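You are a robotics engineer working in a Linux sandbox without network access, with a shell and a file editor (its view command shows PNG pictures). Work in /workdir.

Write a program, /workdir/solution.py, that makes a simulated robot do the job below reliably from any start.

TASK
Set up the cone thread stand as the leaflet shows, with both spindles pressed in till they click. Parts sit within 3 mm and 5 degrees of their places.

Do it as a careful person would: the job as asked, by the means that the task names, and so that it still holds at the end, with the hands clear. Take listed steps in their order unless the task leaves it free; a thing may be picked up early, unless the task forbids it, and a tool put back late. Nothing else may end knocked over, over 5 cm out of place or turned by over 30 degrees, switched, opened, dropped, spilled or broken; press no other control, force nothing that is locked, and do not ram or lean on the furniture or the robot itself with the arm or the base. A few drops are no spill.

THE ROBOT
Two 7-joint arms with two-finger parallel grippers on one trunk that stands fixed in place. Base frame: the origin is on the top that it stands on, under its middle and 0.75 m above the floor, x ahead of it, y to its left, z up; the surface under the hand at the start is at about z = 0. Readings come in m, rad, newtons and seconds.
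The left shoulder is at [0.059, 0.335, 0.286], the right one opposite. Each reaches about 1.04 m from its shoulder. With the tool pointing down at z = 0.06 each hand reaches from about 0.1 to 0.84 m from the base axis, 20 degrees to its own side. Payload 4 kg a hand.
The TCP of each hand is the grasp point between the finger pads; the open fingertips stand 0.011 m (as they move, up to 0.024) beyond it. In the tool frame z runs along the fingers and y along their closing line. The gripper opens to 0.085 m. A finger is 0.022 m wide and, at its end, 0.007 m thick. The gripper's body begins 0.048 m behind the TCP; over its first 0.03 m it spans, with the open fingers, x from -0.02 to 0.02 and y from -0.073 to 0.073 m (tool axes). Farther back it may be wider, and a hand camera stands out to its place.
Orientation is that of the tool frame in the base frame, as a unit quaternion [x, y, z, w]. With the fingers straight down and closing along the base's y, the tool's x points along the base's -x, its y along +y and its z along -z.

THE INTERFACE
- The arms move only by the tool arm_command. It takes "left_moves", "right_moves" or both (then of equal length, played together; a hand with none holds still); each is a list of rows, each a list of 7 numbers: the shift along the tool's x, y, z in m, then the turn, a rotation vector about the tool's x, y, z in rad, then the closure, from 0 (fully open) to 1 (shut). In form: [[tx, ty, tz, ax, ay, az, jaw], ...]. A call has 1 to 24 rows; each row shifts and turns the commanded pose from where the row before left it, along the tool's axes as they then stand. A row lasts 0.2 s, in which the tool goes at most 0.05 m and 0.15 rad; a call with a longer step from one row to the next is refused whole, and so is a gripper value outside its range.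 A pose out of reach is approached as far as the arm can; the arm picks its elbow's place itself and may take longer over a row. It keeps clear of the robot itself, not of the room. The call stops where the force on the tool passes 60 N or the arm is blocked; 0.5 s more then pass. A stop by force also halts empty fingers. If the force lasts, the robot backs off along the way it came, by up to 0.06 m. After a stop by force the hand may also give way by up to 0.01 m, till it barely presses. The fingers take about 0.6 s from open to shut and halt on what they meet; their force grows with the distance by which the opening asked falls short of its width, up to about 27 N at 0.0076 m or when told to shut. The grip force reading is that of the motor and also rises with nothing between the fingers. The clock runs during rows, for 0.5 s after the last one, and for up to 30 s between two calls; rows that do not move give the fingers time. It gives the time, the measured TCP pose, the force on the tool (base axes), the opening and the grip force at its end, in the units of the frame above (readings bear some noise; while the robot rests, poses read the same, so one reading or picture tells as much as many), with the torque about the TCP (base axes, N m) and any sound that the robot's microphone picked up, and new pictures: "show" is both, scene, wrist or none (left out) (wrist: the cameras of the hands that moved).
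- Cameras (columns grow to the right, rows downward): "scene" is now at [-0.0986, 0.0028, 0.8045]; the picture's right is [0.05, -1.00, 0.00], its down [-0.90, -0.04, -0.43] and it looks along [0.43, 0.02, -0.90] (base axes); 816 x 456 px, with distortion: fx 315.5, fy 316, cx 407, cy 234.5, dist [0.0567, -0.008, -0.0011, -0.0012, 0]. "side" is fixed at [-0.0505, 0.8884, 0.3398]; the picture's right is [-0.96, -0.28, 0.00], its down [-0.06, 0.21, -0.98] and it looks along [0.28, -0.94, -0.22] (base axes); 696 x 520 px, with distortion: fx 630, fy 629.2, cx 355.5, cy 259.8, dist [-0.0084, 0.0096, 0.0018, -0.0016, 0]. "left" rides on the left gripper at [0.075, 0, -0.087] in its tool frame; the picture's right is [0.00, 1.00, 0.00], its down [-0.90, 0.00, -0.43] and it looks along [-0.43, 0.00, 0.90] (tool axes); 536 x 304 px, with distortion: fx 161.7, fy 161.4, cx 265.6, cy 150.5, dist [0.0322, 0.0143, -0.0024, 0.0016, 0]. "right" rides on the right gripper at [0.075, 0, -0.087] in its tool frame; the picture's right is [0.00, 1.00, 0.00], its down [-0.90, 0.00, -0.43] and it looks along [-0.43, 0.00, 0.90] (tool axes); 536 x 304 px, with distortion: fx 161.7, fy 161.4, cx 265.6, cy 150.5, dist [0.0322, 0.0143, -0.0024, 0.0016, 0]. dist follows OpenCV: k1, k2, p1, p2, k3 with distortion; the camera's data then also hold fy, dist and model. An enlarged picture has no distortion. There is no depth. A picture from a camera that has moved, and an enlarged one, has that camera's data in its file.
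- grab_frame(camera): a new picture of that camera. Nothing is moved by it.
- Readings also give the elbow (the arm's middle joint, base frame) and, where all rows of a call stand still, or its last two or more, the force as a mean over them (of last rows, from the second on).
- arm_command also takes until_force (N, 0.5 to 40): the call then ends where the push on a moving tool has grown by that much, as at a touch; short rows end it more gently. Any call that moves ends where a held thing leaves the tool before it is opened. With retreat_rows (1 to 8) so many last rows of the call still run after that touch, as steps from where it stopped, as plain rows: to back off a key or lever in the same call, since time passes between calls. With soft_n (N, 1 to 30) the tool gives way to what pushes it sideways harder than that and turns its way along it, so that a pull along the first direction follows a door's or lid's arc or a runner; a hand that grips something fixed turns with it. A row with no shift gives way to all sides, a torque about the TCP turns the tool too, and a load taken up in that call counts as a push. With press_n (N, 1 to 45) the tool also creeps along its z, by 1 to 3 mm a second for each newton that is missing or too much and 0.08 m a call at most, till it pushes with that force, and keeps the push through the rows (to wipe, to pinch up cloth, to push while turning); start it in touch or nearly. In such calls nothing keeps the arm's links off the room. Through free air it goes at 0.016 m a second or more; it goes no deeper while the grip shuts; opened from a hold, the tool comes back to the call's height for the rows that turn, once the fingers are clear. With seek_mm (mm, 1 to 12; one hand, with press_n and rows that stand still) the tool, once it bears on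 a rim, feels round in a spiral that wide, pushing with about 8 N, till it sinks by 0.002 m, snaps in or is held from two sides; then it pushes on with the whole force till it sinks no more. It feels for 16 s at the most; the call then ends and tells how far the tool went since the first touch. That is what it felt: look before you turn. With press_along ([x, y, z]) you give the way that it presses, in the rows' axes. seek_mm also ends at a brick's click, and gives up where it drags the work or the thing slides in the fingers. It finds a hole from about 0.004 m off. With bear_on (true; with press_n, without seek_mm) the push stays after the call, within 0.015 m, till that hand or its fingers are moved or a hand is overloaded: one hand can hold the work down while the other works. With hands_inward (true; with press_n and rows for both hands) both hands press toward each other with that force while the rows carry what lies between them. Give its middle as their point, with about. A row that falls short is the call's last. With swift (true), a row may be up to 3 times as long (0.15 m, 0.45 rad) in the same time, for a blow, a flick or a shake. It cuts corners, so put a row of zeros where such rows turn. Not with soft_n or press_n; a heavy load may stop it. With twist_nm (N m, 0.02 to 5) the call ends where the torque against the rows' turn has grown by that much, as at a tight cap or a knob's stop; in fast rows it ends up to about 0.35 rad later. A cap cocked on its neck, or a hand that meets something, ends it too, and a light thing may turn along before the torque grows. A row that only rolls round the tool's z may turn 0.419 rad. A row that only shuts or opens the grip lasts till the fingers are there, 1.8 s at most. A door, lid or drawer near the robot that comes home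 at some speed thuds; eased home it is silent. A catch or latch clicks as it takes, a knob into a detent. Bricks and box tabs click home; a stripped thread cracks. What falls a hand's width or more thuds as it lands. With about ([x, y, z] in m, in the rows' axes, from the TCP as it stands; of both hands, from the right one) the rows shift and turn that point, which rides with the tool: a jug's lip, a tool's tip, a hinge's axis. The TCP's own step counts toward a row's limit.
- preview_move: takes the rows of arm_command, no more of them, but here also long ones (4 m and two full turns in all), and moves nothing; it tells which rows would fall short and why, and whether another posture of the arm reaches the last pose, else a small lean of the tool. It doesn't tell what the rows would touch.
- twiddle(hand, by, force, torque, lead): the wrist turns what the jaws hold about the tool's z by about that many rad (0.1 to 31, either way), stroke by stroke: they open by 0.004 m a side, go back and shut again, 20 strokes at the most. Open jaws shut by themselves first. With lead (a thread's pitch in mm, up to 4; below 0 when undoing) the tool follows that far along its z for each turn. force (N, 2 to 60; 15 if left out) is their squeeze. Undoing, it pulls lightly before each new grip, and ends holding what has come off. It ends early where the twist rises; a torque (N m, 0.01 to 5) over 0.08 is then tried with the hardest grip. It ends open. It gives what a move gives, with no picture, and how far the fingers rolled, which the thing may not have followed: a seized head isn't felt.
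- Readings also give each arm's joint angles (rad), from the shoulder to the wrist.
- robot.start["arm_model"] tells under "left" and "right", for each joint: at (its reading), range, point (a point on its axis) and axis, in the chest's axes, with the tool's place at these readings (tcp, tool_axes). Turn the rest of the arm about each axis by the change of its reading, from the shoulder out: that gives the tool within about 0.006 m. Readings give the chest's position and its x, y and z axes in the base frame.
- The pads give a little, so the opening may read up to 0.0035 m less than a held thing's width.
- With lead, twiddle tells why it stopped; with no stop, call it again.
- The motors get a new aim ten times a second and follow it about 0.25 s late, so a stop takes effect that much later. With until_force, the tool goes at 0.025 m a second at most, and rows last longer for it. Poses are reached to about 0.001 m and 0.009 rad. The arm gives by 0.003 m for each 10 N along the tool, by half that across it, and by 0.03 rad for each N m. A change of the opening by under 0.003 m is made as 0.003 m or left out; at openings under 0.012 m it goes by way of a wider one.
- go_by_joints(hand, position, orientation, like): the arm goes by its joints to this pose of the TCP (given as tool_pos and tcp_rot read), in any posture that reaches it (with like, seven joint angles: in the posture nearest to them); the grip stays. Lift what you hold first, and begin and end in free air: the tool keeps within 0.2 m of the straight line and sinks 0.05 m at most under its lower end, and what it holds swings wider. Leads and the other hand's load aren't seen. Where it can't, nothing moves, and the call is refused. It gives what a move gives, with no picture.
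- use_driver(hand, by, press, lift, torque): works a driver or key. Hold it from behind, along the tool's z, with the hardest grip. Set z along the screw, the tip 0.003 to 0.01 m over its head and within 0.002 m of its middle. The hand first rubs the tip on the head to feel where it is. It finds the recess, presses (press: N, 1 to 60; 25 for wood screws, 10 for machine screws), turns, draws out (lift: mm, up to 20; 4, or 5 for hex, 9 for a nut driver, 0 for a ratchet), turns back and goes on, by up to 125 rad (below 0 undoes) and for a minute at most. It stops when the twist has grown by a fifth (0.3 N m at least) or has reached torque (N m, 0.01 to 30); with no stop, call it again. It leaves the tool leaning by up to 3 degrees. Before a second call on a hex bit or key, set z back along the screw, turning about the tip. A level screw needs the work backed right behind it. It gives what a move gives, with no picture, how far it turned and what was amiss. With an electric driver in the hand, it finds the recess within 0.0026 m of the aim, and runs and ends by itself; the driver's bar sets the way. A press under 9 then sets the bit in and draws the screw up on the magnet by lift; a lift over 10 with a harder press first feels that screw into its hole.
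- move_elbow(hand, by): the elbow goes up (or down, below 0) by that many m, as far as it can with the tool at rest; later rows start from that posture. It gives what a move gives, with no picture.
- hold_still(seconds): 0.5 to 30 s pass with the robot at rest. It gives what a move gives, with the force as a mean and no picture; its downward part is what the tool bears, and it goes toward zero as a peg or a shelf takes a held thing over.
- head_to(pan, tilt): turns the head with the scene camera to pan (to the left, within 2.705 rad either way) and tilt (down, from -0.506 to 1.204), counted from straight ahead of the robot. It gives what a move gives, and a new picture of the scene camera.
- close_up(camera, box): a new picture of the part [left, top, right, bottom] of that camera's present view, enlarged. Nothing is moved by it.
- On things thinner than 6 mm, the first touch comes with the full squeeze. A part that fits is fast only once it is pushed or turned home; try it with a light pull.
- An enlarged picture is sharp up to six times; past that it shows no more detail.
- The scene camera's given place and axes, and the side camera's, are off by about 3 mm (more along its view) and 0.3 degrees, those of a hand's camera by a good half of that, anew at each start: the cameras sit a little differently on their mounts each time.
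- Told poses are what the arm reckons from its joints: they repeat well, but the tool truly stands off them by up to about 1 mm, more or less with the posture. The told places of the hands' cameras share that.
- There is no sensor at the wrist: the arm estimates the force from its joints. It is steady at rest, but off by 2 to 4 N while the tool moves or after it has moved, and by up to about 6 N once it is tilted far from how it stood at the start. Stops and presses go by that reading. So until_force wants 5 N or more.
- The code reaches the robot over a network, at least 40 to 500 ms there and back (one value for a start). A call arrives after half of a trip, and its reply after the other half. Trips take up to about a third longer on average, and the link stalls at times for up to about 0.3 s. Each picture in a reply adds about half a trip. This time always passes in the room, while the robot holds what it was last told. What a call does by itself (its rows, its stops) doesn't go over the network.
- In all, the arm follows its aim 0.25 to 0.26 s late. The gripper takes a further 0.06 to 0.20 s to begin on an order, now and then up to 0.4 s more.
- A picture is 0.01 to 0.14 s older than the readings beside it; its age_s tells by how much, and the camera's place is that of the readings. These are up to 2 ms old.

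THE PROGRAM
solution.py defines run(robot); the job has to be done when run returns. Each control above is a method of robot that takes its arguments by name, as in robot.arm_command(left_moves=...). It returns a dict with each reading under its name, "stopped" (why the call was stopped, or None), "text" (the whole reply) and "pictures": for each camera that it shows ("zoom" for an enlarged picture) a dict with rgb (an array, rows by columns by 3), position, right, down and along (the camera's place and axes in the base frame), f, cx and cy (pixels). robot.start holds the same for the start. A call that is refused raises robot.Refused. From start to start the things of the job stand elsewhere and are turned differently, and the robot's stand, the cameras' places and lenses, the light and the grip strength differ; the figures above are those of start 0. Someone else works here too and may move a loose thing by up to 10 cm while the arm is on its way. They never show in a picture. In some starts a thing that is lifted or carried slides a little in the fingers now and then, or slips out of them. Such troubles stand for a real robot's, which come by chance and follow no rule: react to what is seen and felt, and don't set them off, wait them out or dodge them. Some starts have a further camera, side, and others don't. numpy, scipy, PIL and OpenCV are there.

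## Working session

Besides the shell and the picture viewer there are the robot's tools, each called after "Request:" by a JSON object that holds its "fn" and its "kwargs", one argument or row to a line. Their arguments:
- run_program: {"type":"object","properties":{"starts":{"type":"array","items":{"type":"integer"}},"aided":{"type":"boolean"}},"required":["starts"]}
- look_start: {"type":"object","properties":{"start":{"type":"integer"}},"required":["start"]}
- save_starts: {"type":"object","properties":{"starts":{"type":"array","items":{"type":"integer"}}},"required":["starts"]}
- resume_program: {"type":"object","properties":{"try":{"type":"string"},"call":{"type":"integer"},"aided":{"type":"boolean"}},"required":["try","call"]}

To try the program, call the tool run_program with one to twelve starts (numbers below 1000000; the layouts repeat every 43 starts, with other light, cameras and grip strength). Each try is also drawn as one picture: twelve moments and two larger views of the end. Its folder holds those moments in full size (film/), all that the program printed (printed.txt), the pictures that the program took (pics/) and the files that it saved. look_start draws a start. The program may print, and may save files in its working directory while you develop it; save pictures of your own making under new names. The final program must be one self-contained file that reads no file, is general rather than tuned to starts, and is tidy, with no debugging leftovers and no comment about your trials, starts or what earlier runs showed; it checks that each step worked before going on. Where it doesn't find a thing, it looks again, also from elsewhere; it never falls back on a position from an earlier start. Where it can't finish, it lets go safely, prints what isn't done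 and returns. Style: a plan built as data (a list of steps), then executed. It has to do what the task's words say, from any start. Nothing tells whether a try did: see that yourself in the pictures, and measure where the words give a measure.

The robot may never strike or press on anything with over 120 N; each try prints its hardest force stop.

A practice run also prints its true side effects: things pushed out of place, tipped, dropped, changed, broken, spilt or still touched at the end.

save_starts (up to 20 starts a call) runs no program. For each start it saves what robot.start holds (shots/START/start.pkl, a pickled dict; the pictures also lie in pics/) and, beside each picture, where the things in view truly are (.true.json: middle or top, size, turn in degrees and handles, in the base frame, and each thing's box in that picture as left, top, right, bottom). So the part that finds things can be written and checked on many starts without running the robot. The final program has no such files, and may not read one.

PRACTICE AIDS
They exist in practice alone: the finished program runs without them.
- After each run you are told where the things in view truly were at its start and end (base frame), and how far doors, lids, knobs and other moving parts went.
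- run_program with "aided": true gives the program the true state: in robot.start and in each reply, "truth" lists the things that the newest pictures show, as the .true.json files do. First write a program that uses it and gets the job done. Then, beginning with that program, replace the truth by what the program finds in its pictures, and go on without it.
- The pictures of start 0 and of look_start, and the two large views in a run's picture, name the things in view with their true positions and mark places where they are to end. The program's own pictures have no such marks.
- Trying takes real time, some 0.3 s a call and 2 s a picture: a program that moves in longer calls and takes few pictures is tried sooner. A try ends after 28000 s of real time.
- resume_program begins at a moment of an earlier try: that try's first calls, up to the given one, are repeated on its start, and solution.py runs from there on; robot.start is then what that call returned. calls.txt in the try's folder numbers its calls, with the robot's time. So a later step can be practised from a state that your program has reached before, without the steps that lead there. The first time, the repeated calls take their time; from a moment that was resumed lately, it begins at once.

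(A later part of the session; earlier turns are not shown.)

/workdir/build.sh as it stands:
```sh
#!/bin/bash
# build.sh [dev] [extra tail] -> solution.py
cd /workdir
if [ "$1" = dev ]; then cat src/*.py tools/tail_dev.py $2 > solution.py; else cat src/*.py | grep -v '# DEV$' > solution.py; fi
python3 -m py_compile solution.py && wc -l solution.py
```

```bash
cd /workdir && cat src/h_planner.py src/f_rig.py
```

```text
# ---------------------------------------------------------------- planning moves

STATIONS = ((0.35, 0.37), (0.30, 0.58), (0.36, 0.14), (0.42, 0.30))      # x, and y to a hand's own side
STANDOFF = frame(-0.08 * UP)                                             # from a grasp, along the tool
LIFT = 0.032                                                             # that frees a part from a rack
LEVERS = np.array([0.5, 0.6, 0.35, 0.5, 0.25, 0.3, 0.12])                # how far each joint moves the hand, per rad


def placed(balls, poses):
    """Balls (x, y, z, radius), carried to each of many poses."""
    centres = balls[:, :3] @ poses[:, :3, :3].transpose(0, 2, 1) + poses[:, None, :3, 3]
    return np.concatenate([centres, np.broadcast_to(balls[:, 3:], (*centres.shape[:2], 1))], 2)


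def strung(starts, ends, radius, count):
    centres = np.linspace(starts, ends, count, axis=1)
    return np.concatenate([centres, np.full((*centres.shape[:2], 1), radius)], 2)


def gaps(balls, things, far=0.03):
    """For each row of balls, its gap to each thing; gaps wider than `far` aren't told apart."""
    table = np.full((len(balls), len(things)), far)
    lows, highs = balls[..., :3] - balls[..., 3:] - far, balls[..., :3] + balls[..., 3:] + far
    lowest, highest = lows.min(1), highs.max(1)
    for index, thing in enumerate(things):
        corners = np.concatenate(hulls_of([thing]))
        low, high = corners.min(0), corners.max(0)
        rows = np.flatnonzero(((lowest < high) & (highest > low)).all(1))
        row, ball = np.nonzero(((lows[rows] < high) & (highs[rows] > low)).all(2))
        if len(row):
            near = balls[rows[row], ball]
            np.minimum.at(table[:, index], rows[row], thing.distance(near[:, :3]) - near[:, 3])
    return table


def gaps_to_line(balls, starts, ends):
    """For each row of balls, its gap to a straight line."""
    span = (ends - starts)[:, None]
    offsets = balls[..., :3] - starts[:, None]
    share = np.clip((offsets * span).sum(2) / (span * span).sum(2), 0, 1)
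    return (np.linalg.norm(offsets - share[..., None] * span, axis=2) - balls[..., 3]).min(1)


@dataclass
class Grasp:
    """A way for one arm to take a part: the pose that the part is taken to be in, and the tool's pose in its axes."""
    arm: Arm
    grip: Grip
    start: np.ndarray
    pose: np.ndarray
    cost: float

    def aim(self, pose):
        """Where the tool goes for the part at a pose."""
        return shifted(pose, self.grip.poise) @ self.pose

    def hold(self, seen):
        """The part's pose in the tool's axes once the fingers have centred it, from where it was seen in them."""
        off = seen @ self.pose
        return frame(off[:3, 3] * [1, 0, 1], turn_between(frame(), off) * [0, 1, 0]) @ inverse(self.pose)


class Planner:
    """Chooses grasps and paths that the arms can reach and that keep clear of everything."""

    def __init__(self, rig, bench):
        self.rig, self.bench = rig, bench

    def station(self, arm, index=0):
        """A pose in which a hand waits, clear of the work, and looks down on the table."""
        x, out = STATIONS[index]
        if index == 0 and self.bench.base.known:
            out = max(out, arm.side * self.bench.base.pose[1, 3] + 0.31)
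        return frame((x, arm.side * out, 0.37)) @ DOWN

    def posture(self, arm, tools, flip=False):
        count = len(tools)
        return arm.chain.solve(tools, arm.chain.postures(tools, np.zeros(count), np.full(count, flip)))

    def room(self, arm, tools, joints, opening, things, other_joints=None):
        """For each pose, the gaps of hand and arm to the table, to the robot's own body and to each thing."""
        points = arm.chain.forward(joints)[0]
        hand = placed(np.vstack([fingers(round(opening)).balls, WRIST.balls]), tools)
        links = np.concatenate([strung(points[:, 1], points[:, 3], 0.056, 8)[:, 2:],
                                strung(points[:, 3], points[:, 5], 0.05, 7)], 1)
        whole = np.concatenate([hand, links], 1)
        body = np.column_stack([gaps(hand, [arm.column]), gaps_to_line(hand, points[:, 1], points[:, 3]) - 0.056,
                                gaps(whole, self.rig.head + self.rig.other(arm).body(other_joints))])
        return np.column_stack([(whole[..., 2] - whole[..., 3]).min(1), body.min(1) - 3 * MM, gaps(whole, things)])

    def rate(self, arm, tools, opening, things, rise, part=None):
        """What each tool pose costs in awkwardness and tightness; infinite where the hand can't get to it,
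        back off from it or rise from it. The `part` is in the way too, but for the rise."""
        costs = np.full(len(tools), np.inf)
        waiting = self.posture(self.rig.other(arm), self.station(self.rig.other(arm))[None])[0][0]
        every = things + [part] * bool(part)
        stages = [(tools, every), (tools @ STANDOFF, every)]
        stages += [(shifted(tools, height * UP), things) for height in np.arange(rise, 0.01, -0.04)]
        for flip in (False, True):
            rows = np.flatnonzero(tools[:, 2, 2] < 0.15)
            seeds, cost = arm.chain.postures(tools, np.zeros(len(tools)), np.full(len(tools), flip)), np.zeros(len(tools))
            for poses, obstacles in stages:
                if len(rows):
                    joints, reached = arm.chain.solve(poses[rows], seeds[rows])
                    keep = reached & (arm.chain.margin(joints) > 0.05)
                    rows, joints = rows[keep], joints[keep]
                if len(rows):
                    room = self.room(arm, poses[rows], joints, opening, obstacles, waiting)
                    cost[rows] = np.maximum(cost[rows], 2 * (np.clip(1 - room[:, 1:] / 0.025, 0, 1) ** 2).sum(1)
                                            + 5 * np.maximum(0.4 - arm.chain.margin(joints), 0))
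                    seeds[rows] = joints if poses is tools else seeds[rows]
                    rows = rows[room.min(1) > 0.5 * MM]
            cost += (2 * flip + 1 + tools[:, 2, 2] + 5 * np.maximum(0.5 - np.abs(seeds[:, 5]), 0)
                     + 0.12 * np.abs(seeds - arm.joints).max(1) + 0.3 * np.abs(seeds[:, 4])
                     + 7 * np.maximum(-arm.side * tools[:, 1, 3] - 0.08, 0))
            costs[rows] = np.minimum(costs[rows], cost[rows])
        return costs

    def rate_placing(self, arm, goals, rise, grips, width, things):
        """As rate, for tool poses in a part's axes (rows) and goals at which it is let go (columns).
        Those that the hand hides from the head cost more."""
        tools = (goals @ grips[:, None]).reshape(-1, 4, 4)
        hand = placed(np.vstack([fingers(round(width)).balls, WRIST.balls]), tools)
        hidden = gaps_to_line(hand, np.tile(goals[:, :3, 3], (len(grips), 1)), self.rig.scene.pose[None, :3, 3])
        costs = self.rate(arm, tools, width + RELEASE, things, rise) + np.clip(1 - hidden / 0.02, 0, 1)
        return costs.reshape(len(grips), -1)

    def grasps(self, part, goals, rise=LIFT, ignored=None, starts=None):
        """The ways to take a part, where it is or from other starts, that let it be set down at one of the goals;
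        the best first."""
        others, there = self.bench.known(part, ignored), part if starts is None else None
        starts = part.guises() if there else starts
        found = []
        for arm, grip in itertools.product(self.rig.arms, part.kind.grips):
            poses = np.array([grip.pose(tilt) for tilt in grip.tilts])
            tools = (shifted(starts, grip.poise) @ poses[:, None]).reshape(-1, 4, 4)
            costs = self.rate(arm, tools, grip.opening, others, LIFT, there) + 4 * np.abs(tools[:, 2, 1])
            costs[grip.pinch & (np.abs(tools[:, 2, 1]) > 0.12)] = np.inf
            shut = placed(fingers(round(grip.width)).balls, tools)
            costs[np.column_stack([(shut[..., 2] - shut[..., 3]).min(1), gaps(shut, others)]).min(1) < 0.5 * MM] = np.inf
            costs = costs.reshape(len(poses), -1) + grip.cost
            rows = np.isfinite(costs).any(1)
            if rows.any() and len(goals):
                costs[rows] += self.rate_placing(arm, goals, rise, poses[rows], grip.width, others).min(1)[:, None]
                found += [Grasp(arm, grip, starts[column], poses[row], costs[row, column])
                          for row, column in np.argwhere(np.isfinite(costs))]
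        return sorted(found, key=lambda grasp: grasp.cost)

    def placings(self, arm, goals, rise):
        """The goals at which an arm can set down what it holds, the best first."""
        if not len(goals):
            return []
        costs = self.rate_placing(arm, goals, rise, inverse(arm.hold)[None], arm.gripped, self.bench.known(arm.part))[0]
        return [goals[index] for index in np.argsort(costs) if np.isfinite(costs[index])]

    def loose(self, part):
        """The other parts that lie about on the table, the nearest first."""
        others = [other for other in self.bench.known(part) if other.kind.grips and other.seat is None and not other.racked]
        return sorted(others, key=lambda other: apart(other.pose, part.pose)[0])

    def on_seat(self, part, goal):
        """A loose part that takes up the room that a part needs at its goal, if there is one."""
        balls = placed(part.shape.balls, np.array([shifted(goal, height * UP) for height in (0, 0.03, 0.06)]))
        return next((other for other in self.loose(part) if gaps(balls, [other]).min() < 5 * MM), None)

    def spare_places(self, part, stance, goal=None):
        """Poses in which a part could be put down in a stance, on free table between the kit's outer ends;
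        if there are any, those from which it is easy to take on to its goal."""
        things = self.bench.known()
        sides = [thing.pose[1, 3] for thing in things if thing is not self.bench.leaflet]
        spots = np.mgrid[0.14:0.45:0.02, max(min(sides) - 0.25, -0.55):max(sides):0.02, 0:1].reshape(3, -1).T
        room = gaps(np.column_stack([spots, np.zeros(len(spots))])[:, None], things, far=0.1).min(1)
        reach = np.min([np.abs(np.linalg.norm((spots - arm.chain.shoulder)[:, :2], axis=1) - 0.38)
                        for arm in self.rig.arms], 0)
        chosen = []
        for spot in spots[np.argsort(0.3 * reach + 0.1 * np.abs(spots[:, 1]) - room)]:
            if len(chosen) < 7 and all(np.linalg.norm(spot - other) > 0.08 for other in chosen):
                chosen.append(spot)
        places = np.array([frame(spot + 2 * MM * UP, heading * UP) @ stance @ spun(spin)
                           for spot in chosen for heading in circle(12) for spin in (0, np.pi)])
        places = places[gaps(placed(part.shape.balls, places), self.bench.known(part)).min(1) > 0.015]
        if goal is None or not len(places):
            return places
        onward = self.grasps(part, part.kind.turned(goal), part.kind.rise(goal), starts=places)
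        easy = np.array([grasp.start for grasp in onward if grasp.cost < onward[0].cost + 2] or places)
        return places[(np.abs(places[:, None] - easy)[..., 2:] < MM).all((2, 3)).any(1)]

    @staticmethod
    def track(arm, start, poses):
        """The joint angles that an arm takes along a path from a posture, or None if it can't follow it."""
        joints, limit = [start], np.clip(arm.chain.margin(start) - 0.005, -0.02, 0.02)
        for pose in poses:
            (angles,), (reached,) = arm.chain.solve(pose[None], joints[-1][None], 8)
            if not reached or arm.chain.margin(angles) < limit or np.abs(angles - joints[-1]).max() > 0.6:
                return None
            joints.append(angles)
        return np.array(joints[1:])

    def clearance(self, arm, joints):
        """As room, for rows of joint angles, and counting what the hand holds; gives the tool's poses too."""
        tools, things = arm.chain.forward(joints)[2], self.bench.known(arm.part)
        room = self.room(arm, tools, joints, arm.opening, things)
        if arm.part:
            load = placed(arm.part.shape.balls, tools @ arm.hold)
            body = gaps(load, [arm.column, *self.rig.head, *self.rig.other(arm).body()]).min(1)
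            room = np.minimum(room, np.column_stack([(load[..., 2] - load[..., 3]).min(1), body, gaps(load, things)]))
        return tools, room

    @staticmethod
    def vias(arm, joints, span):
        """A posture, and others within a span above and round it through which the arm may leave or reach it."""
        count = int(650 * span ** 2)
        rng, spread = np.random.default_rng(0), np.linspace(0, 1, count)[:, None]
        seeds = joints + spread * rng.normal(size=(count, 7)) * [0, 0, 0, 0, 0.25, 0.3, 0.3]
        tools, tool = arm.chain.forward(seeds)[2], arm.chain.forward(joints)[2][0]
        backward = rng.random((count, 1))
        ways = (1 - backward) * UP - backward * tool[:3, 2] + spread * rng.normal(size=(count, 3)) * [0.9, 0.9, 0]
        tools[:, :3, 3] = tool[:3, 3] + rng.uniform(0.03, span, (count, 1)) * unit(ways)
        return np.vstack([joints, np.clip(arm.chain.solve(tools, seeds)[0], arm.chain.low + 0.1, arm.chain.high - 0.1)])

    def ways(self, arm, end, lowest, span):
        """Clear ways by the joints to a posture, of three straight legs, the best first; as tool poses and their gaps.

        The gap that a pose should keep grows with its distance from both ends; a way costs more the less it keeps."""
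        ends, end_room = self.clearance(arm, np.array([arm.joints, end]))
        slope, ample, price = np.array([(0.7, lowest, 5), (0.05, 0.015, 20)] + [(0.15, 0.025, 30)] * (len(end_room.T) - 2)).T
        least = np.minimum(end_room - MM, 0)

        def tightness(starts, stops, count):
            tools, room = self.clearance(arm, np.linspace(starts, stops, count).reshape(-1, 7))
            away = np.linalg.norm((tools[:, None] - ends)[..., :3, :] * [0.05, 0.05, 0.05, 1], axis=(2, 3))
            wanted = np.minimum((least + slope * away[..., None]).min(1), ample)
            costs = np.where(room < np.minimum(wanted, 0.25 * wanted), np.inf, price * np.maximum(wanted - room, 0))
            return costs.max(1).reshape(count, -1).max(0)

        outs, ins = self.vias(arm, arm.joints, span), self.vias(arm, end, span)
        leaving, arriving = (tightness(vias[0], vias, 10) + np.linalg.norm((vias - vias[0]) * LEVERS, axis=1)
                             for vias in (outs, ins))
        costs = leaving[:, None] + np.linalg.norm((outs[:, None] - ins) * LEVERS, axis=2) + arriving
        checked = np.zeros(costs.shape, bool)
        while checked.sum() < 60 and np.isfinite(costs.min()):
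            a, b = np.unravel_index(costs.argmin(), costs.shape)
            if checked[a, b]:
                joints = np.vstack([joint_line(*pair) for pair in itertools.pairwise([outs[0], outs[a], ins[b], end])])
                tools, room = self.clearance(arm, joints)
                yield tools, room[:, 1:].min(1)
            extra = 1 if checked[a, b] else tightness(outs[a], ins[b], len(joint_line(outs[a], ins[b])))[0]
            for alike in (costs[a], costs[:, b]):
                alike += 0.25 * min(extra, 0.4)
            costs[a, b], checked[a, b] = np.inf if checked[a, b] else costs[a, b] + extra, True

    def route(self, arm, target, onward=()):
        """A clear path to a target from which the poses `onward` can be reached, or None."""
        lowest = 0.1 if self.bench.leaflet.known else 0.29
        ends = [joints[0] for joints, reached in (self.posture(arm, target[None], flip) for flip in (False, True))
                if reached[0] and self.passable(arm, joints[0], [target], onward)]
        ends.sort(key=lambda joints: np.abs(joints - arm.joints).sum())
        for span, end in itertools.product((0.28, 0.5), ends):
            for tools, room in itertools.islice(self.ways(arm, end, lowest, span), 6):
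                path = thinned([arm.pose, *tools[1:-1], target], np.clip(room[1:], 0.012, 0.03 if arm.part else 0.04))
                if self.passable(arm, arm.joints, path, onward) and self.rig.reaches(arm, [*path, *onward]):
                    return path
        return None

    def way_out(self, arm, posture):
        """A clear path up into free air, from where the joints can swing straight to a posture."""
        for tool in sorted(arm.chain.forward(self.vias(arm, arm.joints, 0.5))[2], key=lambda tool: -tool[2, 3]):
            path = line(arm.pose, tool, 0.02)
            if self.passable(arm, arm.joints, path, ()):
                swing = joint_line(self.track(arm, arm.joints, path)[-1], posture)
                if self.clearance(arm, swing)[1].min() > 0.025:
                    return path
        raise Trouble(f"no way for the {arm.name} hand to its station")

    def passable(self, arm, start, path, onward):
        """Whether the arm can follow a path from a posture without touching anything, and go on from there;
        only then may what it holds meet other things."""
        joints = self.track(arm, start, [*path, *onward])
        if joints is None:
            return False
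        room = self.clearance(arm, np.vstack([start, joints[:len(path)]]))[1]
        bare = self.room(arm, np.array([*path, *onward]), joints, arm.opening, self.bench.known(arm.part))
        return (room > np.minimum(room[0] - MM, 0)).all() and bare[len(path) - 1:].min() > 0


def joint_line(start, stop):
    return np.linspace(start, stop, 2 + int(np.abs(stop - start) @ LEVERS / 0.03))


def thinned(poses, strides):
    """A path through poses, after the first, in steps of about the stride that is given for each stretch."""
    sizes = [max(distance / stride, angle / min(4 * stride, 0.14))
             for (distance, angle), stride in zip(map(apart, poses, poses[1:]), strides)]
    run = np.concatenate([[0], np.cumsum(sizes) + 1e-9 * np.arange(1, len(poses))])
    marks = np.interp(np.linspace(0, run[-1], int(np.ceil(run[-1])) + 1)[1:], run, np.arange(len(poses)))
    return [blend(poses[int(mark - 1e-9)], poses[int(mark - 1e-9) + 1], mark - int(mark - 1e-9)) for mark in marks]


# ---------------------------------------------------------------- the robot

RELEASE = 20                # mm by which the fingers open to let go
TOUCH = 7                   # N


class Trouble(Exception):
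    """Something went otherwise than planned; the step can be tried anew."""


class Arm:
    """One arm: its newest readings, and the part that it holds (`hold` is that part's pose in the tool's axes)."""

    def __init__(self, name, start):
        chest = frame(start["chest position"], Rotation.from_matrix(np.transpose(start["chest axes"])).as_rotvec())
        self.name = name
        self.chain = Chain(start["arm_model"][name], chest)
        self.side = np.sign(self.chain.shoulder[1])
        self.column = rod(self.chain.shoulder * [1, 1, 0], self.chain.shoulder, 50)
        self.asked = WIDE_OPEN
        self.part = self.hold = self.gripped = None
        self.read(start)

    def read(self, reply):
        self.pose = frame(reply[f"{self.name}_tool_pos"], Rotation.from_quat(reply[f"{self.name}_tcp_rot"]).as_rotvec())
        self.joints = np.array(reply[f"{self.name}_joint angles"])
        self.opening = reply[f"{self.name}_grip_width"] / MM
        if self.part:
            self.part.pose = self.pose @ self.hold

    def body(self, joints=None):
        """The arm's solids from the table to the fingers; the wrist, which bears the camera, comes last."""
        points, _, tool = (each[0] for each in self.chain.forward(self.joints if joints is None else joints))
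        tool = self.pose if joints is None else tool
        return [self.column, rod(points[1], points[3], 56), rod(points[3], points[5], 50),
                Thing(fingers(round(self.opening)), tool), Thing(WRIST, tool)]


class Camera:
    """A camera's lens, where it is said to sit, and by how much that has been found to be off (`mend`)."""

    def __init__(self, name, picture, arm=None):
        self.name, self.arm = name, arm
        self.lens = np.array([[picture["f"], 0, picture["cx"]], [0, picture.get("fy", picture["f"]), picture["cy"]],
                              [0, 0, 1]], float)
        self.dist = np.array(picture.get("dist", np.zeros(5)), float)
        self.size = np.array(picture["rgb"].shape[1::-1])
        self.mount = (inverse(arm.pose) if arm else frame()) @ self.told(picture)
        self.mend = frame()
        self.doubt = 2 * MM if arm else 6 * MM

    @staticmethod
    def told(picture):
        axes = np.transpose([picture["right"], picture["down"], picture["along"]])
        return frame(picture["position"], Rotation.from_matrix(axes).as_rotvec())

    @property
    def pose(self):
        return (self.arm.pose if self.arm else frame()) @ self.mount @ self.mend

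    def box(self, points):
        """The part of the picture to enlarge so as to show these points, or None where they are out of it."""
        local = carry(inverse(self.pose), points)
        local = local[local[:, 2] > 0.02]
        if not len(local):
            return None
        flat = np.clip(local / local[:, 2:], -2, 2)
        pixels = cv2.projectPoints(flat, np.zeros(3), np.zeros(3), self.lens, self.dist)[0][:, 0]
        low, high = np.clip([pixels.min(0), pixels.max(0)], 0, self.size)
        if (high - low).min() < 4:
            return None
        span = self.size * max(((high - low) / self.size).max(), 1 / 6)
        low = np.clip((low + high - span) / 2, 0, self.size - span)
        return [int(round(edge)) for edge in (*low, *(low + span))]


class Rig:
    """The robot's controls, in terms of poses."""

    def __init__(self, robot):
        self.robot = robot
        self.arms = [Arm(name, robot.start) for name in HANDS]
        pictures = robot.start["pictures"]
        self.scene = Camera("scene", pictures["scene"])
        self.cameras = {arm: Camera(arm.name, pictures[arm.name], arm) for arm in self.arms}
        self.head = [HEAD_FOOT, rod(0.08 * UP, self.scene.pose[:3, 3] * [1, 0, 0.85] - [0.04, 0, 0], 26)]
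        self.clicked = False

    def other(self, arm):
        return self.arms[1 - self.arms.index(arm)]

    def call(self, control, **arguments):
        try:
            reply = getattr(self.robot, control)(**arguments)
        except self.robot.Refused as refusal:
            raise Trouble(f"{control} was refused: {refusal}") from refusal
        if "left_tool_pos" in reply:
            for arm in self.arms:
                arm.read(reply)
        self.clicked |= bool(re.search(r"heard:.*(snap|click)", reply["text"]))
        return reply

    def turn_head(self, pan, tilt):
        self.scene.mount = Camera.told(self.call("head_to", pan=pan, tilt=tilt)["pictures"]["scene"])

    def look(self, camera, points, margin=0.0):
        """An enlarged view of some points and a margin round them, or None if the camera doesn't face them."""
        box = camera.box((np.asarray(points)[:, None] + margin * np.vstack([np.eye(3), -np.eye(3)])).reshape(-1, 3))
        if box is None:
            return None
        picture = self.call("close_up", camera=camera.name, box=box)["pictures"]["zoom"]
        view = View(camera, picture, Camera.told(picture) @ camera.mend, camera.doubt)
        solids = [solid for arm in self.arms for solid in arm.body()[:-1 if arm is camera.arm else None]]
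        view.screen = view.screened(hulls_of([HEAD_FOOT, *solids]))
        return view

    def calibrate(self, arm):
        """Find how a hand's camera sits, from where it sees the open fingers."""
        camera = self.cameras[arm]
        view = self.look(camera, carry(arm.pose, OPEN_PADS.edges[OPEN_PADS.edges[:, 0, 2] > -0.015, 0]), 5 * MM)
        view.screen[:], view.doubt = np.inf, 0
        match = fit(OPEN_PADS, arm.pose, [view], Play((2, 2, 2), (0.1, 0.1, 0.1), arm.pose))
        if match.quality > 0.45:
            camera.mend = camera.mend @ inverse(view.pose) @ arm.pose @ inverse(match.pose) @ view.pose
            camera.doubt = MM

    @staticmethod
    def rows(arm, poses):
        return [[*(inverse(a) @ b)[:3, 3].tolist(), *turn_between(a, b).tolist(), 1 - arm.asked / WIDE_OPEN]
                for a, b in zip([arm.pose, *poses], poses)]

    def reaches(self, arm, poses):
        """Whether the robot expects to get through a path without falling short."""
        picks = np.unique(np.linspace(0, len(poses) - 1, 24).round().astype(int))
        reply = self.call("preview_move", **{f"{arm.name}_moves": self.rows(arm, [poses[index] for index in picks])})
        return "every row is in reach" in reply["text"]

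    def play(self, arm, poses, **options):
        """Take the tool through poses, a row each; tells whether a touch ended the move (with until_force)."""
        rows = self.rows(arm, poses)
        for first in range(0, len(rows), 24):
            reply = self.call("arm_command", **{f"{arm.name}_moves": rows[first:first + 24]}, **options)
            stopped = reply["stopped"] or ""
            if arm.part and ("left the tool" in stopped or arm.opening < arm.asked + 2):
                part, arm.part = arm.part, None
                part.known = False
                self.set_fingers(arm, arm.gripped + RELEASE)
                raise Trouble(f"the {part.name} slipped out of the fingers")
            if stopped and options:
                return True
            if stopped or "out of reach" in reply["text"]:
                raise Trouble(f"the {arm.name} arm fell short: {stopped or 'out of reach'}")
        return False

    def go(self, arm, target, stride=0.03, **options):
        return self.play(arm, line(arm.pose, target, stride), **options)

    def feel(self, arm, target, stride, force=TOUCH):
        """Go toward a target till something is touched; tells whether it was."""
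        return self.go(arm, target, stride, until_force=force)

    def swing(self, arm, posture):
        """Take an arm straight to a posture by its joints, in a few stages."""
        stages = np.linspace(arm.joints, posture, 6)[1:]
        for joints, tool in zip(stages, arm.chain.forward(stages)[2]):
            self.call("go_by_joints", hand=arm.name, position=tool[:3, 3].tolist(), like=joints.tolist(),
                      orientation=Rotation.from_matrix(tool[:3, :3]).as_quat().tolist())

    def seek(self, arm):
        """Feel round for the hole on whose rim the held part stands."""
        self.play(arm, [arm.pose] * 2, press_n=8, seek_mm=4, press_along=(-UP @ arm.pose[:3, :3]).tolist())

    def set_fingers(self, arm, opening):
        arm.asked = float(np.clip(opening, 0, WIDE_OPEN))
        self.play(arm, [arm.pose])
```

```bash
cd /workdir && pkill -f tools/kin.py; for f in /tmp/kin_drop_holder.txt /tmp/kin_drop_red_cone.txt /tmp/kin_move_blue_cone.txt /tmp/kin_move_holder.txt; do echo $f; tail -n 6 $f | cut -c1-200; done; ps aux | grep -E "kin|for " | head -5; ./build.sh dev; cat tools/tail_dev.py; cat tools/t.sh
```

```text
/tmp/kin_drop_holder.txt
/tmp/kin_drop_red_cone.txt
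/tmp/kin_move_blue_cone.txt
/tmp/kin_move_holder.txt
agent     6593  0.0  0.0   4320  2632 ?        S    09:28   0:00 grep -E kin|for 
1893 solution.py


# ======================= development tail (never in the final file)
import pickle, time, traceback
_LOG = dict(views=[], fits=[])
_NAMES = {id(v.shape): k for k, v in list(globals().items()) if isinstance(v, Kind)}
_NAMES[id(OPEN_PADS)] = "PADS"
_T0 = time.process_time()
_out = open("trace.txt", "w")
def trace(*a): print(*a, file=_out, flush=True)
_print = print
def print(*a, **k):
    _print(*a, **({"file": _out, "flush": True} | k))
    if not k and not str(a[0]).startswith("  "): _print(*a)
_call = Rig.call
def _call2(self, control, **kw):
    self.n = getattr(self, "n", 0) + 1
    r = _call(self, control, **kw)
    if control == "close_up":
        self.lastpic = r["pictures"]["zoom"]
    else:
        extra = [l[:260] for l in r["text"].split("\n") if l and not l.startswith(("left_", "right_", "chest", "head pan", "t:", "left joints", "right joints", "truth", "stopped"))]
        h = "left" if "left_moves" in kw else "right"
        rows = kw.get(h + "_moves", [])
        if control == "arm_command":
            trace("#%d t=%.0f cpu=%.0f" % (self.n, r["t"], time.process_time() - _T0), h, len(rows), {k: v for k, v in kw.items() if "moves" not in k}, r[h + "_tool_pos"], "F", r[h + "_wrist_force"], "w", r[h + "_grip_width"], "q", np.round(r[h + "_joint angles"], 1).tolist(), (r["stopped"] or "")[:90], [e for e in extra if "stopped in" not in e] or "")
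        else:
            trace("#%d" % self.n, control, extra)
    return r
Rig.call = _call2
_look = Rig.look
def _look2(self, camera, points, margin=0.0):
    v = _look(self, camera, points, margin)
    if v is not None:
        v.index = len(_LOG["views"])
        p = dict(self.lastpic); p["rgb"] = cv2.imencode(".png", p["rgb"])[1]
        _LOG["views"].append(dict(pic=p, cam=camera.name, pose=v.pose, doubt=v.doubt, call=self.n, screen=cv2.imencode(".png", (np.clip(v.screen, 0, 6.5) * 1e4).astype(np.uint16))[1],
                                  arms={a.name: (a.pose, a.joints, a.opening) for a in self.arms}))
    return v
Rig.look = _look2
_fit = fit
def fit(shape, pose, views, play, others=()):
    m = _fit(shape, pose, views, play, others)
    who = sys._getframe(1).f_code.co_name
    if who == "inspect": who = sys._getframe(2).f_code.co_name
    _LOG["fits"].append(dict(shape=_NAMES[id(shape)], pose=pose, views=[(v.index, v.pose, v.doubt) for v in views], play=(play.shift, play.turn, play.pivot), who=who,
                             hulls=[h.astype(np.float32) for h in others], out=(m.pose, m.shown, m.agreed, m.spread, m.quality)))
    if who not in ("guesses", "<genexpr>"):
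        trace("   fit%d" % (len(_LOG["fits"]) - 1), who, _NAMES[id(shape)], [v.camera.name[0] + str(v.index) for v in views], "q%.2f/%.2f" % (m.quality, m.likeness), np.round(m.agreed, 2), np.round(m.shown, 2), "at", np.round(m.pose[:3, 3] * 1000, 1), "moved", np.round((m.pose - pose)[:3, 3] * 1000, 1), "lean %.1f" % (lean_of(m.pose) / DEG))
    return m
_survey = Job.survey
def _survey2(self):
    _survey(self)
    _LOG["survey"] = [(p.name, p.known, p.pose.copy()) for p in self.bench.parts]
    trace("surveyed; missing:", [p.name for p in self.bench.parts if not p.known])
    pickle.dump(_LOG["survey"], open("survey.pkl", "wb"))
Job.survey = _survey2
_grip = Job.grip
def _grip2(self, arm, part, grasp):
    trace("  grasp", arm.name, part.name, "tilt %d" % (lean_of(grasp.pose @ DOWN) / DEG), "pinch" * grasp.grip.pinch, "cost %.1f" % grasp.cost)
    _grip(self, arm, part, grasp)
Job.grip = _grip2
import sys
np.set_printoptions(suppress=True)
_run = run
def run(robot):
    try:
        _run(robot)
    except Exception:
        traceback.print_exc(file=sys.stdout); traceback.print_exc(file=_out)
    finally:
        _LOG["truth"] = robot.start.get("truth")
        pickle.dump(_LOG, open("log.pkl", "wb")); _out.close()
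#!/bin/bash
# t.sh RUN_start : compact trace on stdout
sed -E 's/ +/ /g; s/q \[[^]]*\]//; s/cpu=[0-9]+//; s/\{.until_force.: 7\}/uf/; s/stopped in row ([0-9]+) \([a-z]+ hand\): (.{25}).*/STOP\1 \2/; s/\[ /[/g; s/ \{\}//' /workdir/runs/$1/trace.txt | grep -v -E "preview|register|genexpr" | awk '/surveyed/{f=1} f'tail: cannot open '/tmp/kin_drop_red_cone.txt' for reading: No such file or directory
tail: cannot open '/tmp/kin_move_blue_cone.txt' for reading: No such file or directory
tail: cannot open '/tmp/kin_move_holder.txt' for reading: No such file or directory
```

```bash
cd /workdir && cat src/g_bench.py src/e_kit.py
```

```text
# ---------------------------------------------------------------- what is on the table

TABLE = ((0.0, -0.72), (0.56, 0.62))
LEAFLET_ZONE = ((0.42, -0.45), (0.72, 0.45))
SURE = 0.56                 # the quality of a fit from which a thing counts as found
FAINT = 0.45                # and from which it counts as seen where it is expected


class Part(Thing):
    """A thing on the table. `homes` are the things, and the poses on them, where it is looked for first."""

    def __init__(self, name, kind, homes=()):
        super().__init__(kind.shape, frame())
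        self.name, self.kind, self.homes = name, kind, homes
        self.seen = False       # ever
        self.known = False      # to be at its pose now
        self.seat = None        # its pose on the base, once it sits there

    @property
    def racked(self):
        return self.kind in (SPINDLE, MAST) and lean_of(self.pose) < 0.2

    def middle(self, pose=None):
        return (self.pose if pose is None else pose) @ frame(MM * self.kind.centre * UP)

    def guises(self):
        """The part's pose, and all those that come to the same."""
        pose = self.pose
        if self.kind.round and lean_of(pose) > 5 * DEG:
            pose = pose @ spun(np.arctan2(-pose[2, 1], -pose[2, 0]))
        poses = self.kind.turned(pose)
        reversal = frame(2 * MM * self.kind.centre * UP) @ DOWN
        return np.concatenate([poses, poses @ reversal]) if self.kind.reversible else poses

    def corners(self, pose=None):
        return carry(self.pose if pose is None else pose, np.concatenate(self.shape.hulls))

    def play(self, pose, slack):
        """How far the part may be from a pose in which it was seen or is expected."""
        if not self.kind.grips:
            return Play((slack, slack, 0.5), (0.1, 0.1, 0.6 * slack), pose)
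        tilt = (0.4 if self.kind in (SPINDLE, MAST) and lean_of(pose) < 0.2 else 1.5) * slack
        return Play((slack,) * 3, (tilt, tilt, 0 if self.kind.round else slack), self.middle(pose))


class Bench:
    """Finds the things on the table and keeps track of them."""

    def __init__(self, rig):
        self.rig = rig
        self.earlier = []       # views of the table from before anything was moved
        self.leaflet, self.base = Part("leaflet", LEAFLET), Part("base", BASE)
        spindle_board, mast_board = Part("spindle board", SPINDLE_BOARD), Part("mast board", MAST_BOARD)
        rack = [(spindle_board, frame(MM * np.array([x, 55, 8]))) for x in (0, -50)]
        self.parts = [self.leaflet, self.base, spindle_board, mast_board,
                      Part("mast", MAST, [(mast_board, frame(MM * np.array([0, 60, 8])))]),
                      Part("spindle", SPINDLE, rack), Part("spindle", SPINDLE, rack),
                      Part("red cone", RED_CONE), Part("blue cone", BLUE_CONE),
                      Part("holder", HOLDER), Part("holder", HOLDER)]

    def known(self, *without):
        return [part for part in self.parts if part.known and part not in without]

    def screens(self, part, pose):
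        """The solids that may hide some of a part: all those of other things, but for what it may rest on."""
        others = [other for other in self.known(part) if other.seat is None or self.base.known]
        return [hull for hull in hulls_of(others) if hull[:, 2].max() > part.middle(pose)[2, 3] + 0.015]

    def put(self, part, pose):
        """Take a part to be at this pose; what is seated on the base goes with it."""
        part.pose, part.known, part.seen = pose, True, True
        for other in self.parts:
            if part is self.base and other.seat is not None:
                other.pose = pose @ other.seat

    def cameras_for(self, point, count):
        """The cameras that have the clearest view of a point, the nearer the better."""
        def blur(camera):
            local = carry(inverse(camera.pose), point)
            sight = np.linspace(point, camera.pose[:3, 3], 40)[2:-6]
            solids = [solid for arm in self.rig.arms for solid in arm.body()]
            hidden = min(solid.distance(sight).min() for solid in solids) < 0
            outside = (np.abs(local[:2]) * np.diag(camera.lens)[:2] > 0.48 * camera.size * local[2]).any()
            return np.linalg.norm(local) / camera.lens[0, 0] + hidden + 2 * outside
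        cameras = sorted([self.rig.scene, *self.rig.cameras.values()], key=blur)
        return [camera for camera in cameras[:count] if camera is cameras[0] or blur(camera) < 2]

    def cameras_with(self, arm, point, count):
        """A hand's own camera, and as many more as asked of those with a clear view of a point."""
        own = self.rig.cameras[arm]
        return [own] + [camera for camera in self.cameras_for(point, count + 1) if camera is not own][:count]

    def inspect(self, part, pose, cameras, slack):
        """Fit a part, near a pose, to new close views."""
        views = [self.rig.look(camera, part.corners(pose), 0.02) for camera in cameras]
        views = [view for view in views if view]
        return fit(part.shape, pose, views, part.play(pose, slack), self.screens(part, pose)), views

    def follow(self, part, cameras, slack):
        """Look whether a part is still where it was, and refine its pose."""
        match, _ = self.inspect(part, part.pose, cameras, slack)
        if match.shown.sum() < GLIMPSE:
            return
        if match.quality < FAINT:
            part.known = False
            raise Trouble(f"the {part.name} is not where it was")
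        self.put(part, match.pose)

    def look_down(self, zones):
        """Views of zones of the table, each given as a camera, a middle (x, y) and half a width."""
        views = [self.rig.look(camera, [[x + half, y, 0], [x - half, y, 0], [x, y + half, 0], [x, y - half, 0]])
                 for camera, (x, y), half in zones]
        return [view for view in views if view]

    def overview(self):
        """Views of the whole table from the head, and of what lies under each hand."""
        zones = [(self.rig.scene, (0.27, y), 0.29) for y in (-0.38, 0.22)]
        zones += [(camera, arm.pose[:2, 3] * [0.8, 1], 0.24) for arm, camera in self.rig.cameras.items()]
        views = self.look_down(zones)
        self.earlier = self.earlier or views
        return views

    def around(self, point):
        return self.look_down([(camera, point[:2], 0.16) for camera in self.cameras_for(point, 2)])

    def guesses(self, part, views):
        """Poses at which a part may be, the likeliest first; those in a home come before all others."""
        yield from (thing.pose @ place for thing, place in part.homes if thing.known)
        ranked = []
        region = LEAFLET_ZONE if part is self.leaflet else TABLE
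        masks = [other for other in self.known(part) if other.kind.grips and (other.seat is None or self.base.known)
                 or other is self.leaflet]
        for view in views:
            for pose, score in search(part.kind, view, region, masks, self.earlier if part.seen else []):
                match = fit(part.shape, pose, [view], part.play(pose, 4), self.screens(part, pose))
                ranked.append((self.merit(part, match, [view]) + score, match.pose, view))
        tried = []
        for merit, pose, view in sorted(ranked, key=lambda guess: -guess[0]):
            if merit > 0.75 and len(tried) < 4 and all(not self.alike(part, pose, other) for other in tried):
                tried.append(pose)
                yield from self.on_top(part, pose, view)
                yield pose

    def on_top(self, part, pose, view):
        """Where else a part seen at a pose may be: nearer to the camera, on top of the base or a board."""
        middle = part.middle(pose)[:3, 3]
        sight = (view.pose[:3, 3] - middle) / (view.pose[2, 3] - middle[2])
        for thing in self.known(part) if part.kind.grips else []:
            raised = shifted(pose, (thing.kind.deck - 4) * MM * sight)
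            if thing.kind.deck and thing.distance(part.middle(raised)[:3, 3] * [1, 1, 0] + 4 * MM * UP) < 5 * MM:
                yield raised

    def merit(self, part, match, views):
        """How well a match looks like the part. A lying rod must end where it should, unlike the edge of a board."""
        if part.kind is not SPINDLE or lean_of(match.pose) < 0.2:
            return match.likeness
        beyond = [match.pose @ frame(side * 2 * MM * part.kind.centre * UP) for side in (-1, 1)]
        runs_on = max(fit(part.shape, pose, views, Play((0.3,) * 3, (0.2,) * 3, pose)).likeness for pose in beyond)
        return match.likeness - max(runs_on - 0.4, 0)

    @staticmethod
    def alike(part, a, b):
        distance, angle = apart(part.middle(a), part.middle(b))
        return distance < 0.012 and (a[:3, 2] @ b[:3, 2] > 0.97 if part.kind.round else angle < 0.2)

    def taken(self, part, pose):
        """Whether another thing of its sort is already known to be there."""
        return any(bool(other.kind.grips) == bool(part.kind.grips) and (other.seat is None or other.kind is part.kind)
                   and apart(part.middle(pose), other.middle())[0] < (0.015 if part.kind.grips else 0.08)
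                   for other in self.known(part))

    def spot(self, part, views):
        """Search views for a part and check each guess from close by; tells whether it was found."""
        best, found = SURE, None
        for pose in self.guesses(part, views):
            if self.taken(part, pose):
                continue
            cameras = [self.rig.scene] if part is self.leaflet else self.cameras_for(part.middle(pose)[:3, 3], 2)
            match, close = self.inspect(part, pose, cameras, 4)
            merit = self.merit(part, match, close)
            if merit > best and not self.taken(part, match.pose):
                best, found = merit, (match, close)
            if found and (best > SURE + 0.08 or part.kind in (SPINDLE, MAST) and lean_of(found[0].pose) < 0.2):
                break
        if found:
            self.put(part, self.label_in_front(*found) if part is self.base else found[0].pose)
        if found and part is self.base:
            self.register(self.rig.look(self.rig.scene, part.corners(), 0.02))
        return bool(found)

    @staticmethod
    def label_in_front(match, views):
        """The base's pose, turned end for end if the brass label is on the other side."""
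        label = MM * np.mgrid[-26:27:4, -43:-36:3, 20:21].reshape(3, -1).T
        poses, brass = [match.pose, match.pose @ spun(np.pi)], np.zeros(2)
        for view, (index, pose) in itertools.product(views, enumerate(poses)):
            points = carry(pose, label)
            colours = np.log(sample(view.rgb, view.project(points)[0][None])[0] + 25)
            brass[index] += np.clip(colours @ [1, -0.7, -0.3], 0, 0.15) @ view.shows(points, view.screen)
        return poses[brass.argmax()]

    def register(self, view):
        """Shift a view so that the base lies in it just where it is taken to be; tells whether that worked."""
        slack = 2.5 + view.doubt / MM
        pose, view.doubt = self.base.pose, 0
        match = fit(BASE.shape, pose, [view], Play((slack,) * 3, (0.3, 0.3, 0.8), pose), self.screens(self.base, pose))
        if match.quality < SURE:
            return False
        mended = pose @ inverse(match.pose) @ view.pose
        if view.camera is self.rig.scene:
            view.camera.mend, view.camera.doubt = inverse(view.camera.mount) @ mended, 2 * MM
        view.pose, view.doubt = mended, 0.15 * MM + np.linalg.norm(match.spread[:2]) / 2
        return True

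    def gauge(self, part, arm, play):
        """Measure a part on or just over the base, against the base, from all sides that show it."""
        corners = part.corners()
        foot = np.array([*part.pose[:2, 3], 0.02])
        window = np.vstack([corners * [1, 1, 0] + np.minimum(corners[:, 2:], 0.15) * UP,
                            foot + 0.04 * np.column_stack([np.cos(circle(8)), np.sin(circle(8)), np.zeros(8)])])
        views = [self.rig.look(camera, window, 0.005) for camera in self.cameras_with(arm, part.pose[:3, 3], 2)]
        views = [view for view in views if view and self.register(view)]
        if not views:
            self.base.known = False
            raise Trouble("the base is not where it was")
        matches = []
        for scale in (1, 3):
            wider = Play(scale * np.array(play.shift), scale * np.array(play.turn), play.pivot)
            matches.append(fit(part.shape, part.pose, views, wider, self.screens(part, part.pose)))
            if matches[-1].quality > SURE:
                break
        return max(matches, key=lambda match: match.quality - 0.05 * (match is not matches[0]))


# ---------------------------------------------------------------- the kit and the robot's own body

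HOLE = 58
ACROSS = (0, np.pi / 2, 0)
DOWN = frame(turn=(np.pi, 0, 0))


def resting(lean, height, headings, centre):
    """Poses in which a thing's axis leans by so many degrees, with its point `centre` mm up the axis at this height."""
    rest = frame(MM * height * UP, (0, lean * DEG, 0)) @ frame(-MM * centre * UP)
    return [spun(heading) @ rest for heading in headings]


@dataclass(eq=False)
class Kind:
    """A sort of thing: how it looks, how it may rest, how it is taken and how it goes onto the stand."""
    shape: Shape
    rests: list
    centre: float = 0       # mm up its axis to its middle
    step: float = 4         # mm between the spots at which it is searched for
    spins: tuple = (0,)     # the turns about its axis that leave it the same
    grips: tuple = ()
    mouth: float = 0        # mm over the table at which its foot meets what guides it to its seat
    stances: tuple = ()     # how it may be put down on the table, the best way first
    deck: float = 0         # mm over the table of a flat top on which other things may lie
    reversible: bool = False
    clicks: bool = False

    @property
    def round(self):
        return len(self.spins) > 2

    def rise(self, seat):
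        """From how far over its seat it is lowered."""
        return MM * self.mouth + 0.035 - seat[2, 3]

    def turned(self, pose):
        """A pose, and all those about its axis that come to the same."""
        return pose @ np.array([spun(angle) for angle in self.spins])


@dataclass(frozen=True)
class Grip:
    """A way to hold a thing; lengths in mm, angles in degrees."""
    height: float           # up the thing's axis to the point between the pads
    bite: float             # from that point to the fingertips
    width: float
    tilts: tuple            # of the tool from the axis, about the closing line; over 0 toward the camera
    spin: float = 0
    cost: float = 0
    pinch: bool = False     # a thin thing that lies flat is held by the pads' lowest corners; the bite is theirs

    @property
    def opening(self):
        return min(self.width + (16 if self.pinch else 30), WIDE_OPEN)

    @property
    def poise(self):
        """How far over its place the hand stops; a pinch feels its way down from there."""
        return 7 * MM * self.pinch * UP

    def pose(self, tilt):
        """The tool's pose in the thing's axes."""
        aside, bite = 0, self.bite
        if self.pinch:
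            aside, bite = np.sign(tilt) * (11 - bite * np.cos(tilt * DEG)), bite * abs(np.sin(tilt * DEG))
        return (frame(MM * self.height * UP, self.spin * DEG * UP) @ DOWN @ frame(turn=(0, -tilt * DEG, 0))
                @ frame(MM * np.array([aside, 0, bite - fingertip(self.width)])))


def fingertip(opening):
    """How far the fingertips stand beyond the TCP at this opening; in mm."""
    return np.sqrt(57.2 ** 2 - (opening / 2 - 4.9) ** 2) - 33


def both(*tilts):
    return tuple(sign * tilt for tilt in tilts for sign in (1, -1))


def base_kind():
    shape = Shape(tone=(-1, 1, 0)).body([(8.4, 0.6), (8.4, 20)], half=(89.6, 41.6))
    shape.block((-13, 13), (-13, 13), (20, 34), toned=False).mark((0, 0, 34), half=(5.4, 5.4))
    shape.mark((HOLE, 0, 20), 4.2).mark((-HOLE, 0, 20), 4.2).mark((0, -40, 20.5), half=(30, 6.2))
    return Kind(shape, resting(0, 0, circle(60), 0), step=6, deck=20)


def board_kind(half_width, *rack):
    shape = Shape(tone=(-0.6, 0, 0.2)).block((-half_width, half_width), (-95, 95), (0, 8)).block(*rack, toned=False)
    return Kind(shape, resting(0, 0, circle(60), 0), step=7, deck=8)


def leaflet_kind():
    shape = Shape(tone=(0.1, 0.2, 0.3)).body([(0, -4), (0, 0)], half=(210, 151), at=(0, -19, 133), turn=(1.04, 0, 0))
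    return Kind(shape, resting(0, 0, np.arange(-130, -49, 2.5) * DEG, 0), centre=133, step=10)


def spindle_kind():
    shape = Shape().body([(3, 0), (4, 1), (4, 84), (3, 85)], sharp=())
    grips = (Grip(76, 12, 8, (0, *both(15, 30))), Grip(72, 10, 8, both(45, 60), cost=1),
             Grip(68, 3, 8, (40, *both(50, 60, 70, 80, 90)), cost=3, pinch=True))
    rests = resting(90, 8, circle(48)[:24], 42.5) + resting(0, 4, [0], 0)
    return Kind(shape, rests, 42.5, 3, circle(24), grips, mouth=20,
                stances=resting(90, 4, [0], 42.5), reversible=True, clicks=True)


def holder_kind():
    shape = Shape(tone=(0.1, 0.2, 0.3))
    shape.body([(22, 0), (22, 3.2), (17.5, 3.2), (14.6, 33.8), (12, 37)], sharp=(0, 2))
    shape.mark((0, 0, 37), 4.4).mark((0, 0, 0), 4.4, facing=-1)
    rests = resting(0, 22, [0], 18) + resting(17, 23, circle(8), 18) + resting(180, 22, [0], 18)
    rests += [rest for lean in (85, 103, 121) for rest in resting(lean, 21, circle(16), 18)]
    grips = (Grip(22, 13, 33, (0, *both(15, 30))), Grip(22, 8, 33, both(45, 60, 75, 90, 120, 135), cost=1))
    return Kind(shape, rests, 18, 3, circle(24), grips, mouth=92, stances=[frame(), *resting(103, 18, [0], 18)])


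def cone_kind(tone):
    shape = Shape(tone).body([(22.2, 0), (21.3, 8)], sharp=(0,), toned=False)
    shape.body([(24, 8), (27, 11.5), (20.5, 71), (17.8, 75)], sharp=(0,))
    shape.body([(12.7, 75), (11.6, 85)], toned=False).mark((0, 0, 85), 9).mark((0, 0, 0), 20, facing=-1)
    rests = resting(0, 46, [0], 42) + resting(96, 25, circle(24), 42) + resting(70, 36, circle(24), 42)
    grips = (Grip(58, 16, 46, (0, *both(15, 30))), Grip(48, 12, 47, both(35, 45, 55, 65, 80, 95), cost=0.3),
             Grip(38, 12, 49, both(110, 125, 140), cost=1))
    return Kind(shape, rests, 42, 4, circle(24), grips, mouth=92, stances=[frame(), *resting(96, 23, [0], 42)])


def mast_kind():
    shape = Shape().block((-4.9, 4.9), (-4.9, 4.9), (0, 225))
    shape.body([(2.5, -50), (2.5, 50)], at=(0, 0, 218.5), turn=ACROSS, sharp=())
    for x in (-HOLE, HOLE):
        shape.body([(8, 216), (8, 221)], at=(x, 0, 0), sharp=()).mark((x, 0, 221), 3.8)
    rests = [rest @ spun(np.pi / 2) for rest in resting(90, 9, circle(96), 130)]
    rests += resting(73, 42, circle(96), 130) + resting(0, 4, circle(32)[:16], 0)
    grips = (Grip(208, 16, 10, (15, 25)), Grip(208, 16, 10, (0, 35, -20), cost=1),
             Grip(150, 14, 10, both(45, 60, 75), 90, cost=2), Grip(150, 14, 10, both(60, 75, 90), cost=3),
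             *(Grip(height, 5, 10, (35, 40, *both(45, 55, 65, 75, 90)), 90, cost, pinch=True)
               for height, cost in ((140, 4), (120, 5), (165, 6))))
    return Kind(shape, rests, 130, 4, (0, np.pi), grips, mouth=34, stances=rests[:1])


BASE, LEAFLET = base_kind(), leaflet_kind()
SPINDLE_BOARD = board_kind(80, (-65, 15), (41, 69), (8, 24))
MAST_BOARD = board_kind(90, (-20, 20), (42, 78), (8, 34))
SPINDLE, HOLDER, MAST = spindle_kind(), holder_kind(), mast_kind()
RED_CONE, BLUE_CONE = cone_kind((0.8, -0.8, 0)), cone_kind((0, -0.4, 0.4))


@functools.cache
def fingers(opening):
    """The moving parts of a gripper at this opening (mm), in the tool's axes."""
    shape, tip, inner = Shape(), fingertip(opening), opening / 2
    for side in (-1, 1):
        shape.block((-11, 11), sorted(side * np.array([inner, inner + 7])), (tip - 37.5, tip))
        shape.block((-11, 11), sorted(side * np.array([inner + 6, inner + 15])), (tip - 46, tip - 13))
        shape.block((-19, 19), sorted(side * np.array([inner + 3, inner + 31])), (tip - 66, tip - 38))
    knuckles = 62 + 0.13 * opening
    return shape.block((-20, 20), (-knuckles, knuckles), (-95, -48))


def pads_shape():
    shape = Shape()
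    for y in (-45.9, 45.9):
        shape.body([(4.6, -3.3), (4.6, 3.3)], half=(6.4, 18.4), at=(0, y, -12.5), turn=(np.pi / 2, 0, 0), sharp=())
    return shape


def wrist_shape():
    shape = Shape().body([(42, -310), (42, -85)]).block((40, 106), (-22, 22), (-121, -79))
    return shape.block((-62, -20), (-22, 22), (-124, -81)).block((30, 85), (-53, 53), (-172, -138))


@functools.cache
def rod_shape(length, radius):
    return Shape().body([(0.6 * radius, -radius), (radius, -0.4 * radius), (radius, length + 0.4 * radius),
                         (0.6 * radius, length + radius)])


def rod(start, end, radius):
    """A round link between two points."""
    turn = Rotation.align_vectors([end - start], [UP])[0].as_rotvec()
    return Thing(rod_shape(round(np.linalg.norm(end - start) / MM, -1), radius), frame(start, turn))


OPEN_PADS, WRIST = pads_shape(), wrist_shape()
HEAD_FOOT = Thing(Shape().body([(52, 0), (52, 45)]).block((-100, 85), (-28, 28), (45, 105)), frame())
```

```bash
cd /workdir && for i in 1 2 3 4; do pkill -f tools/kin.py; sleep 1; done; ps aux | grep -E "kin\.py" | head -5; grep -c INJECT solution.py
```

```text
0
```

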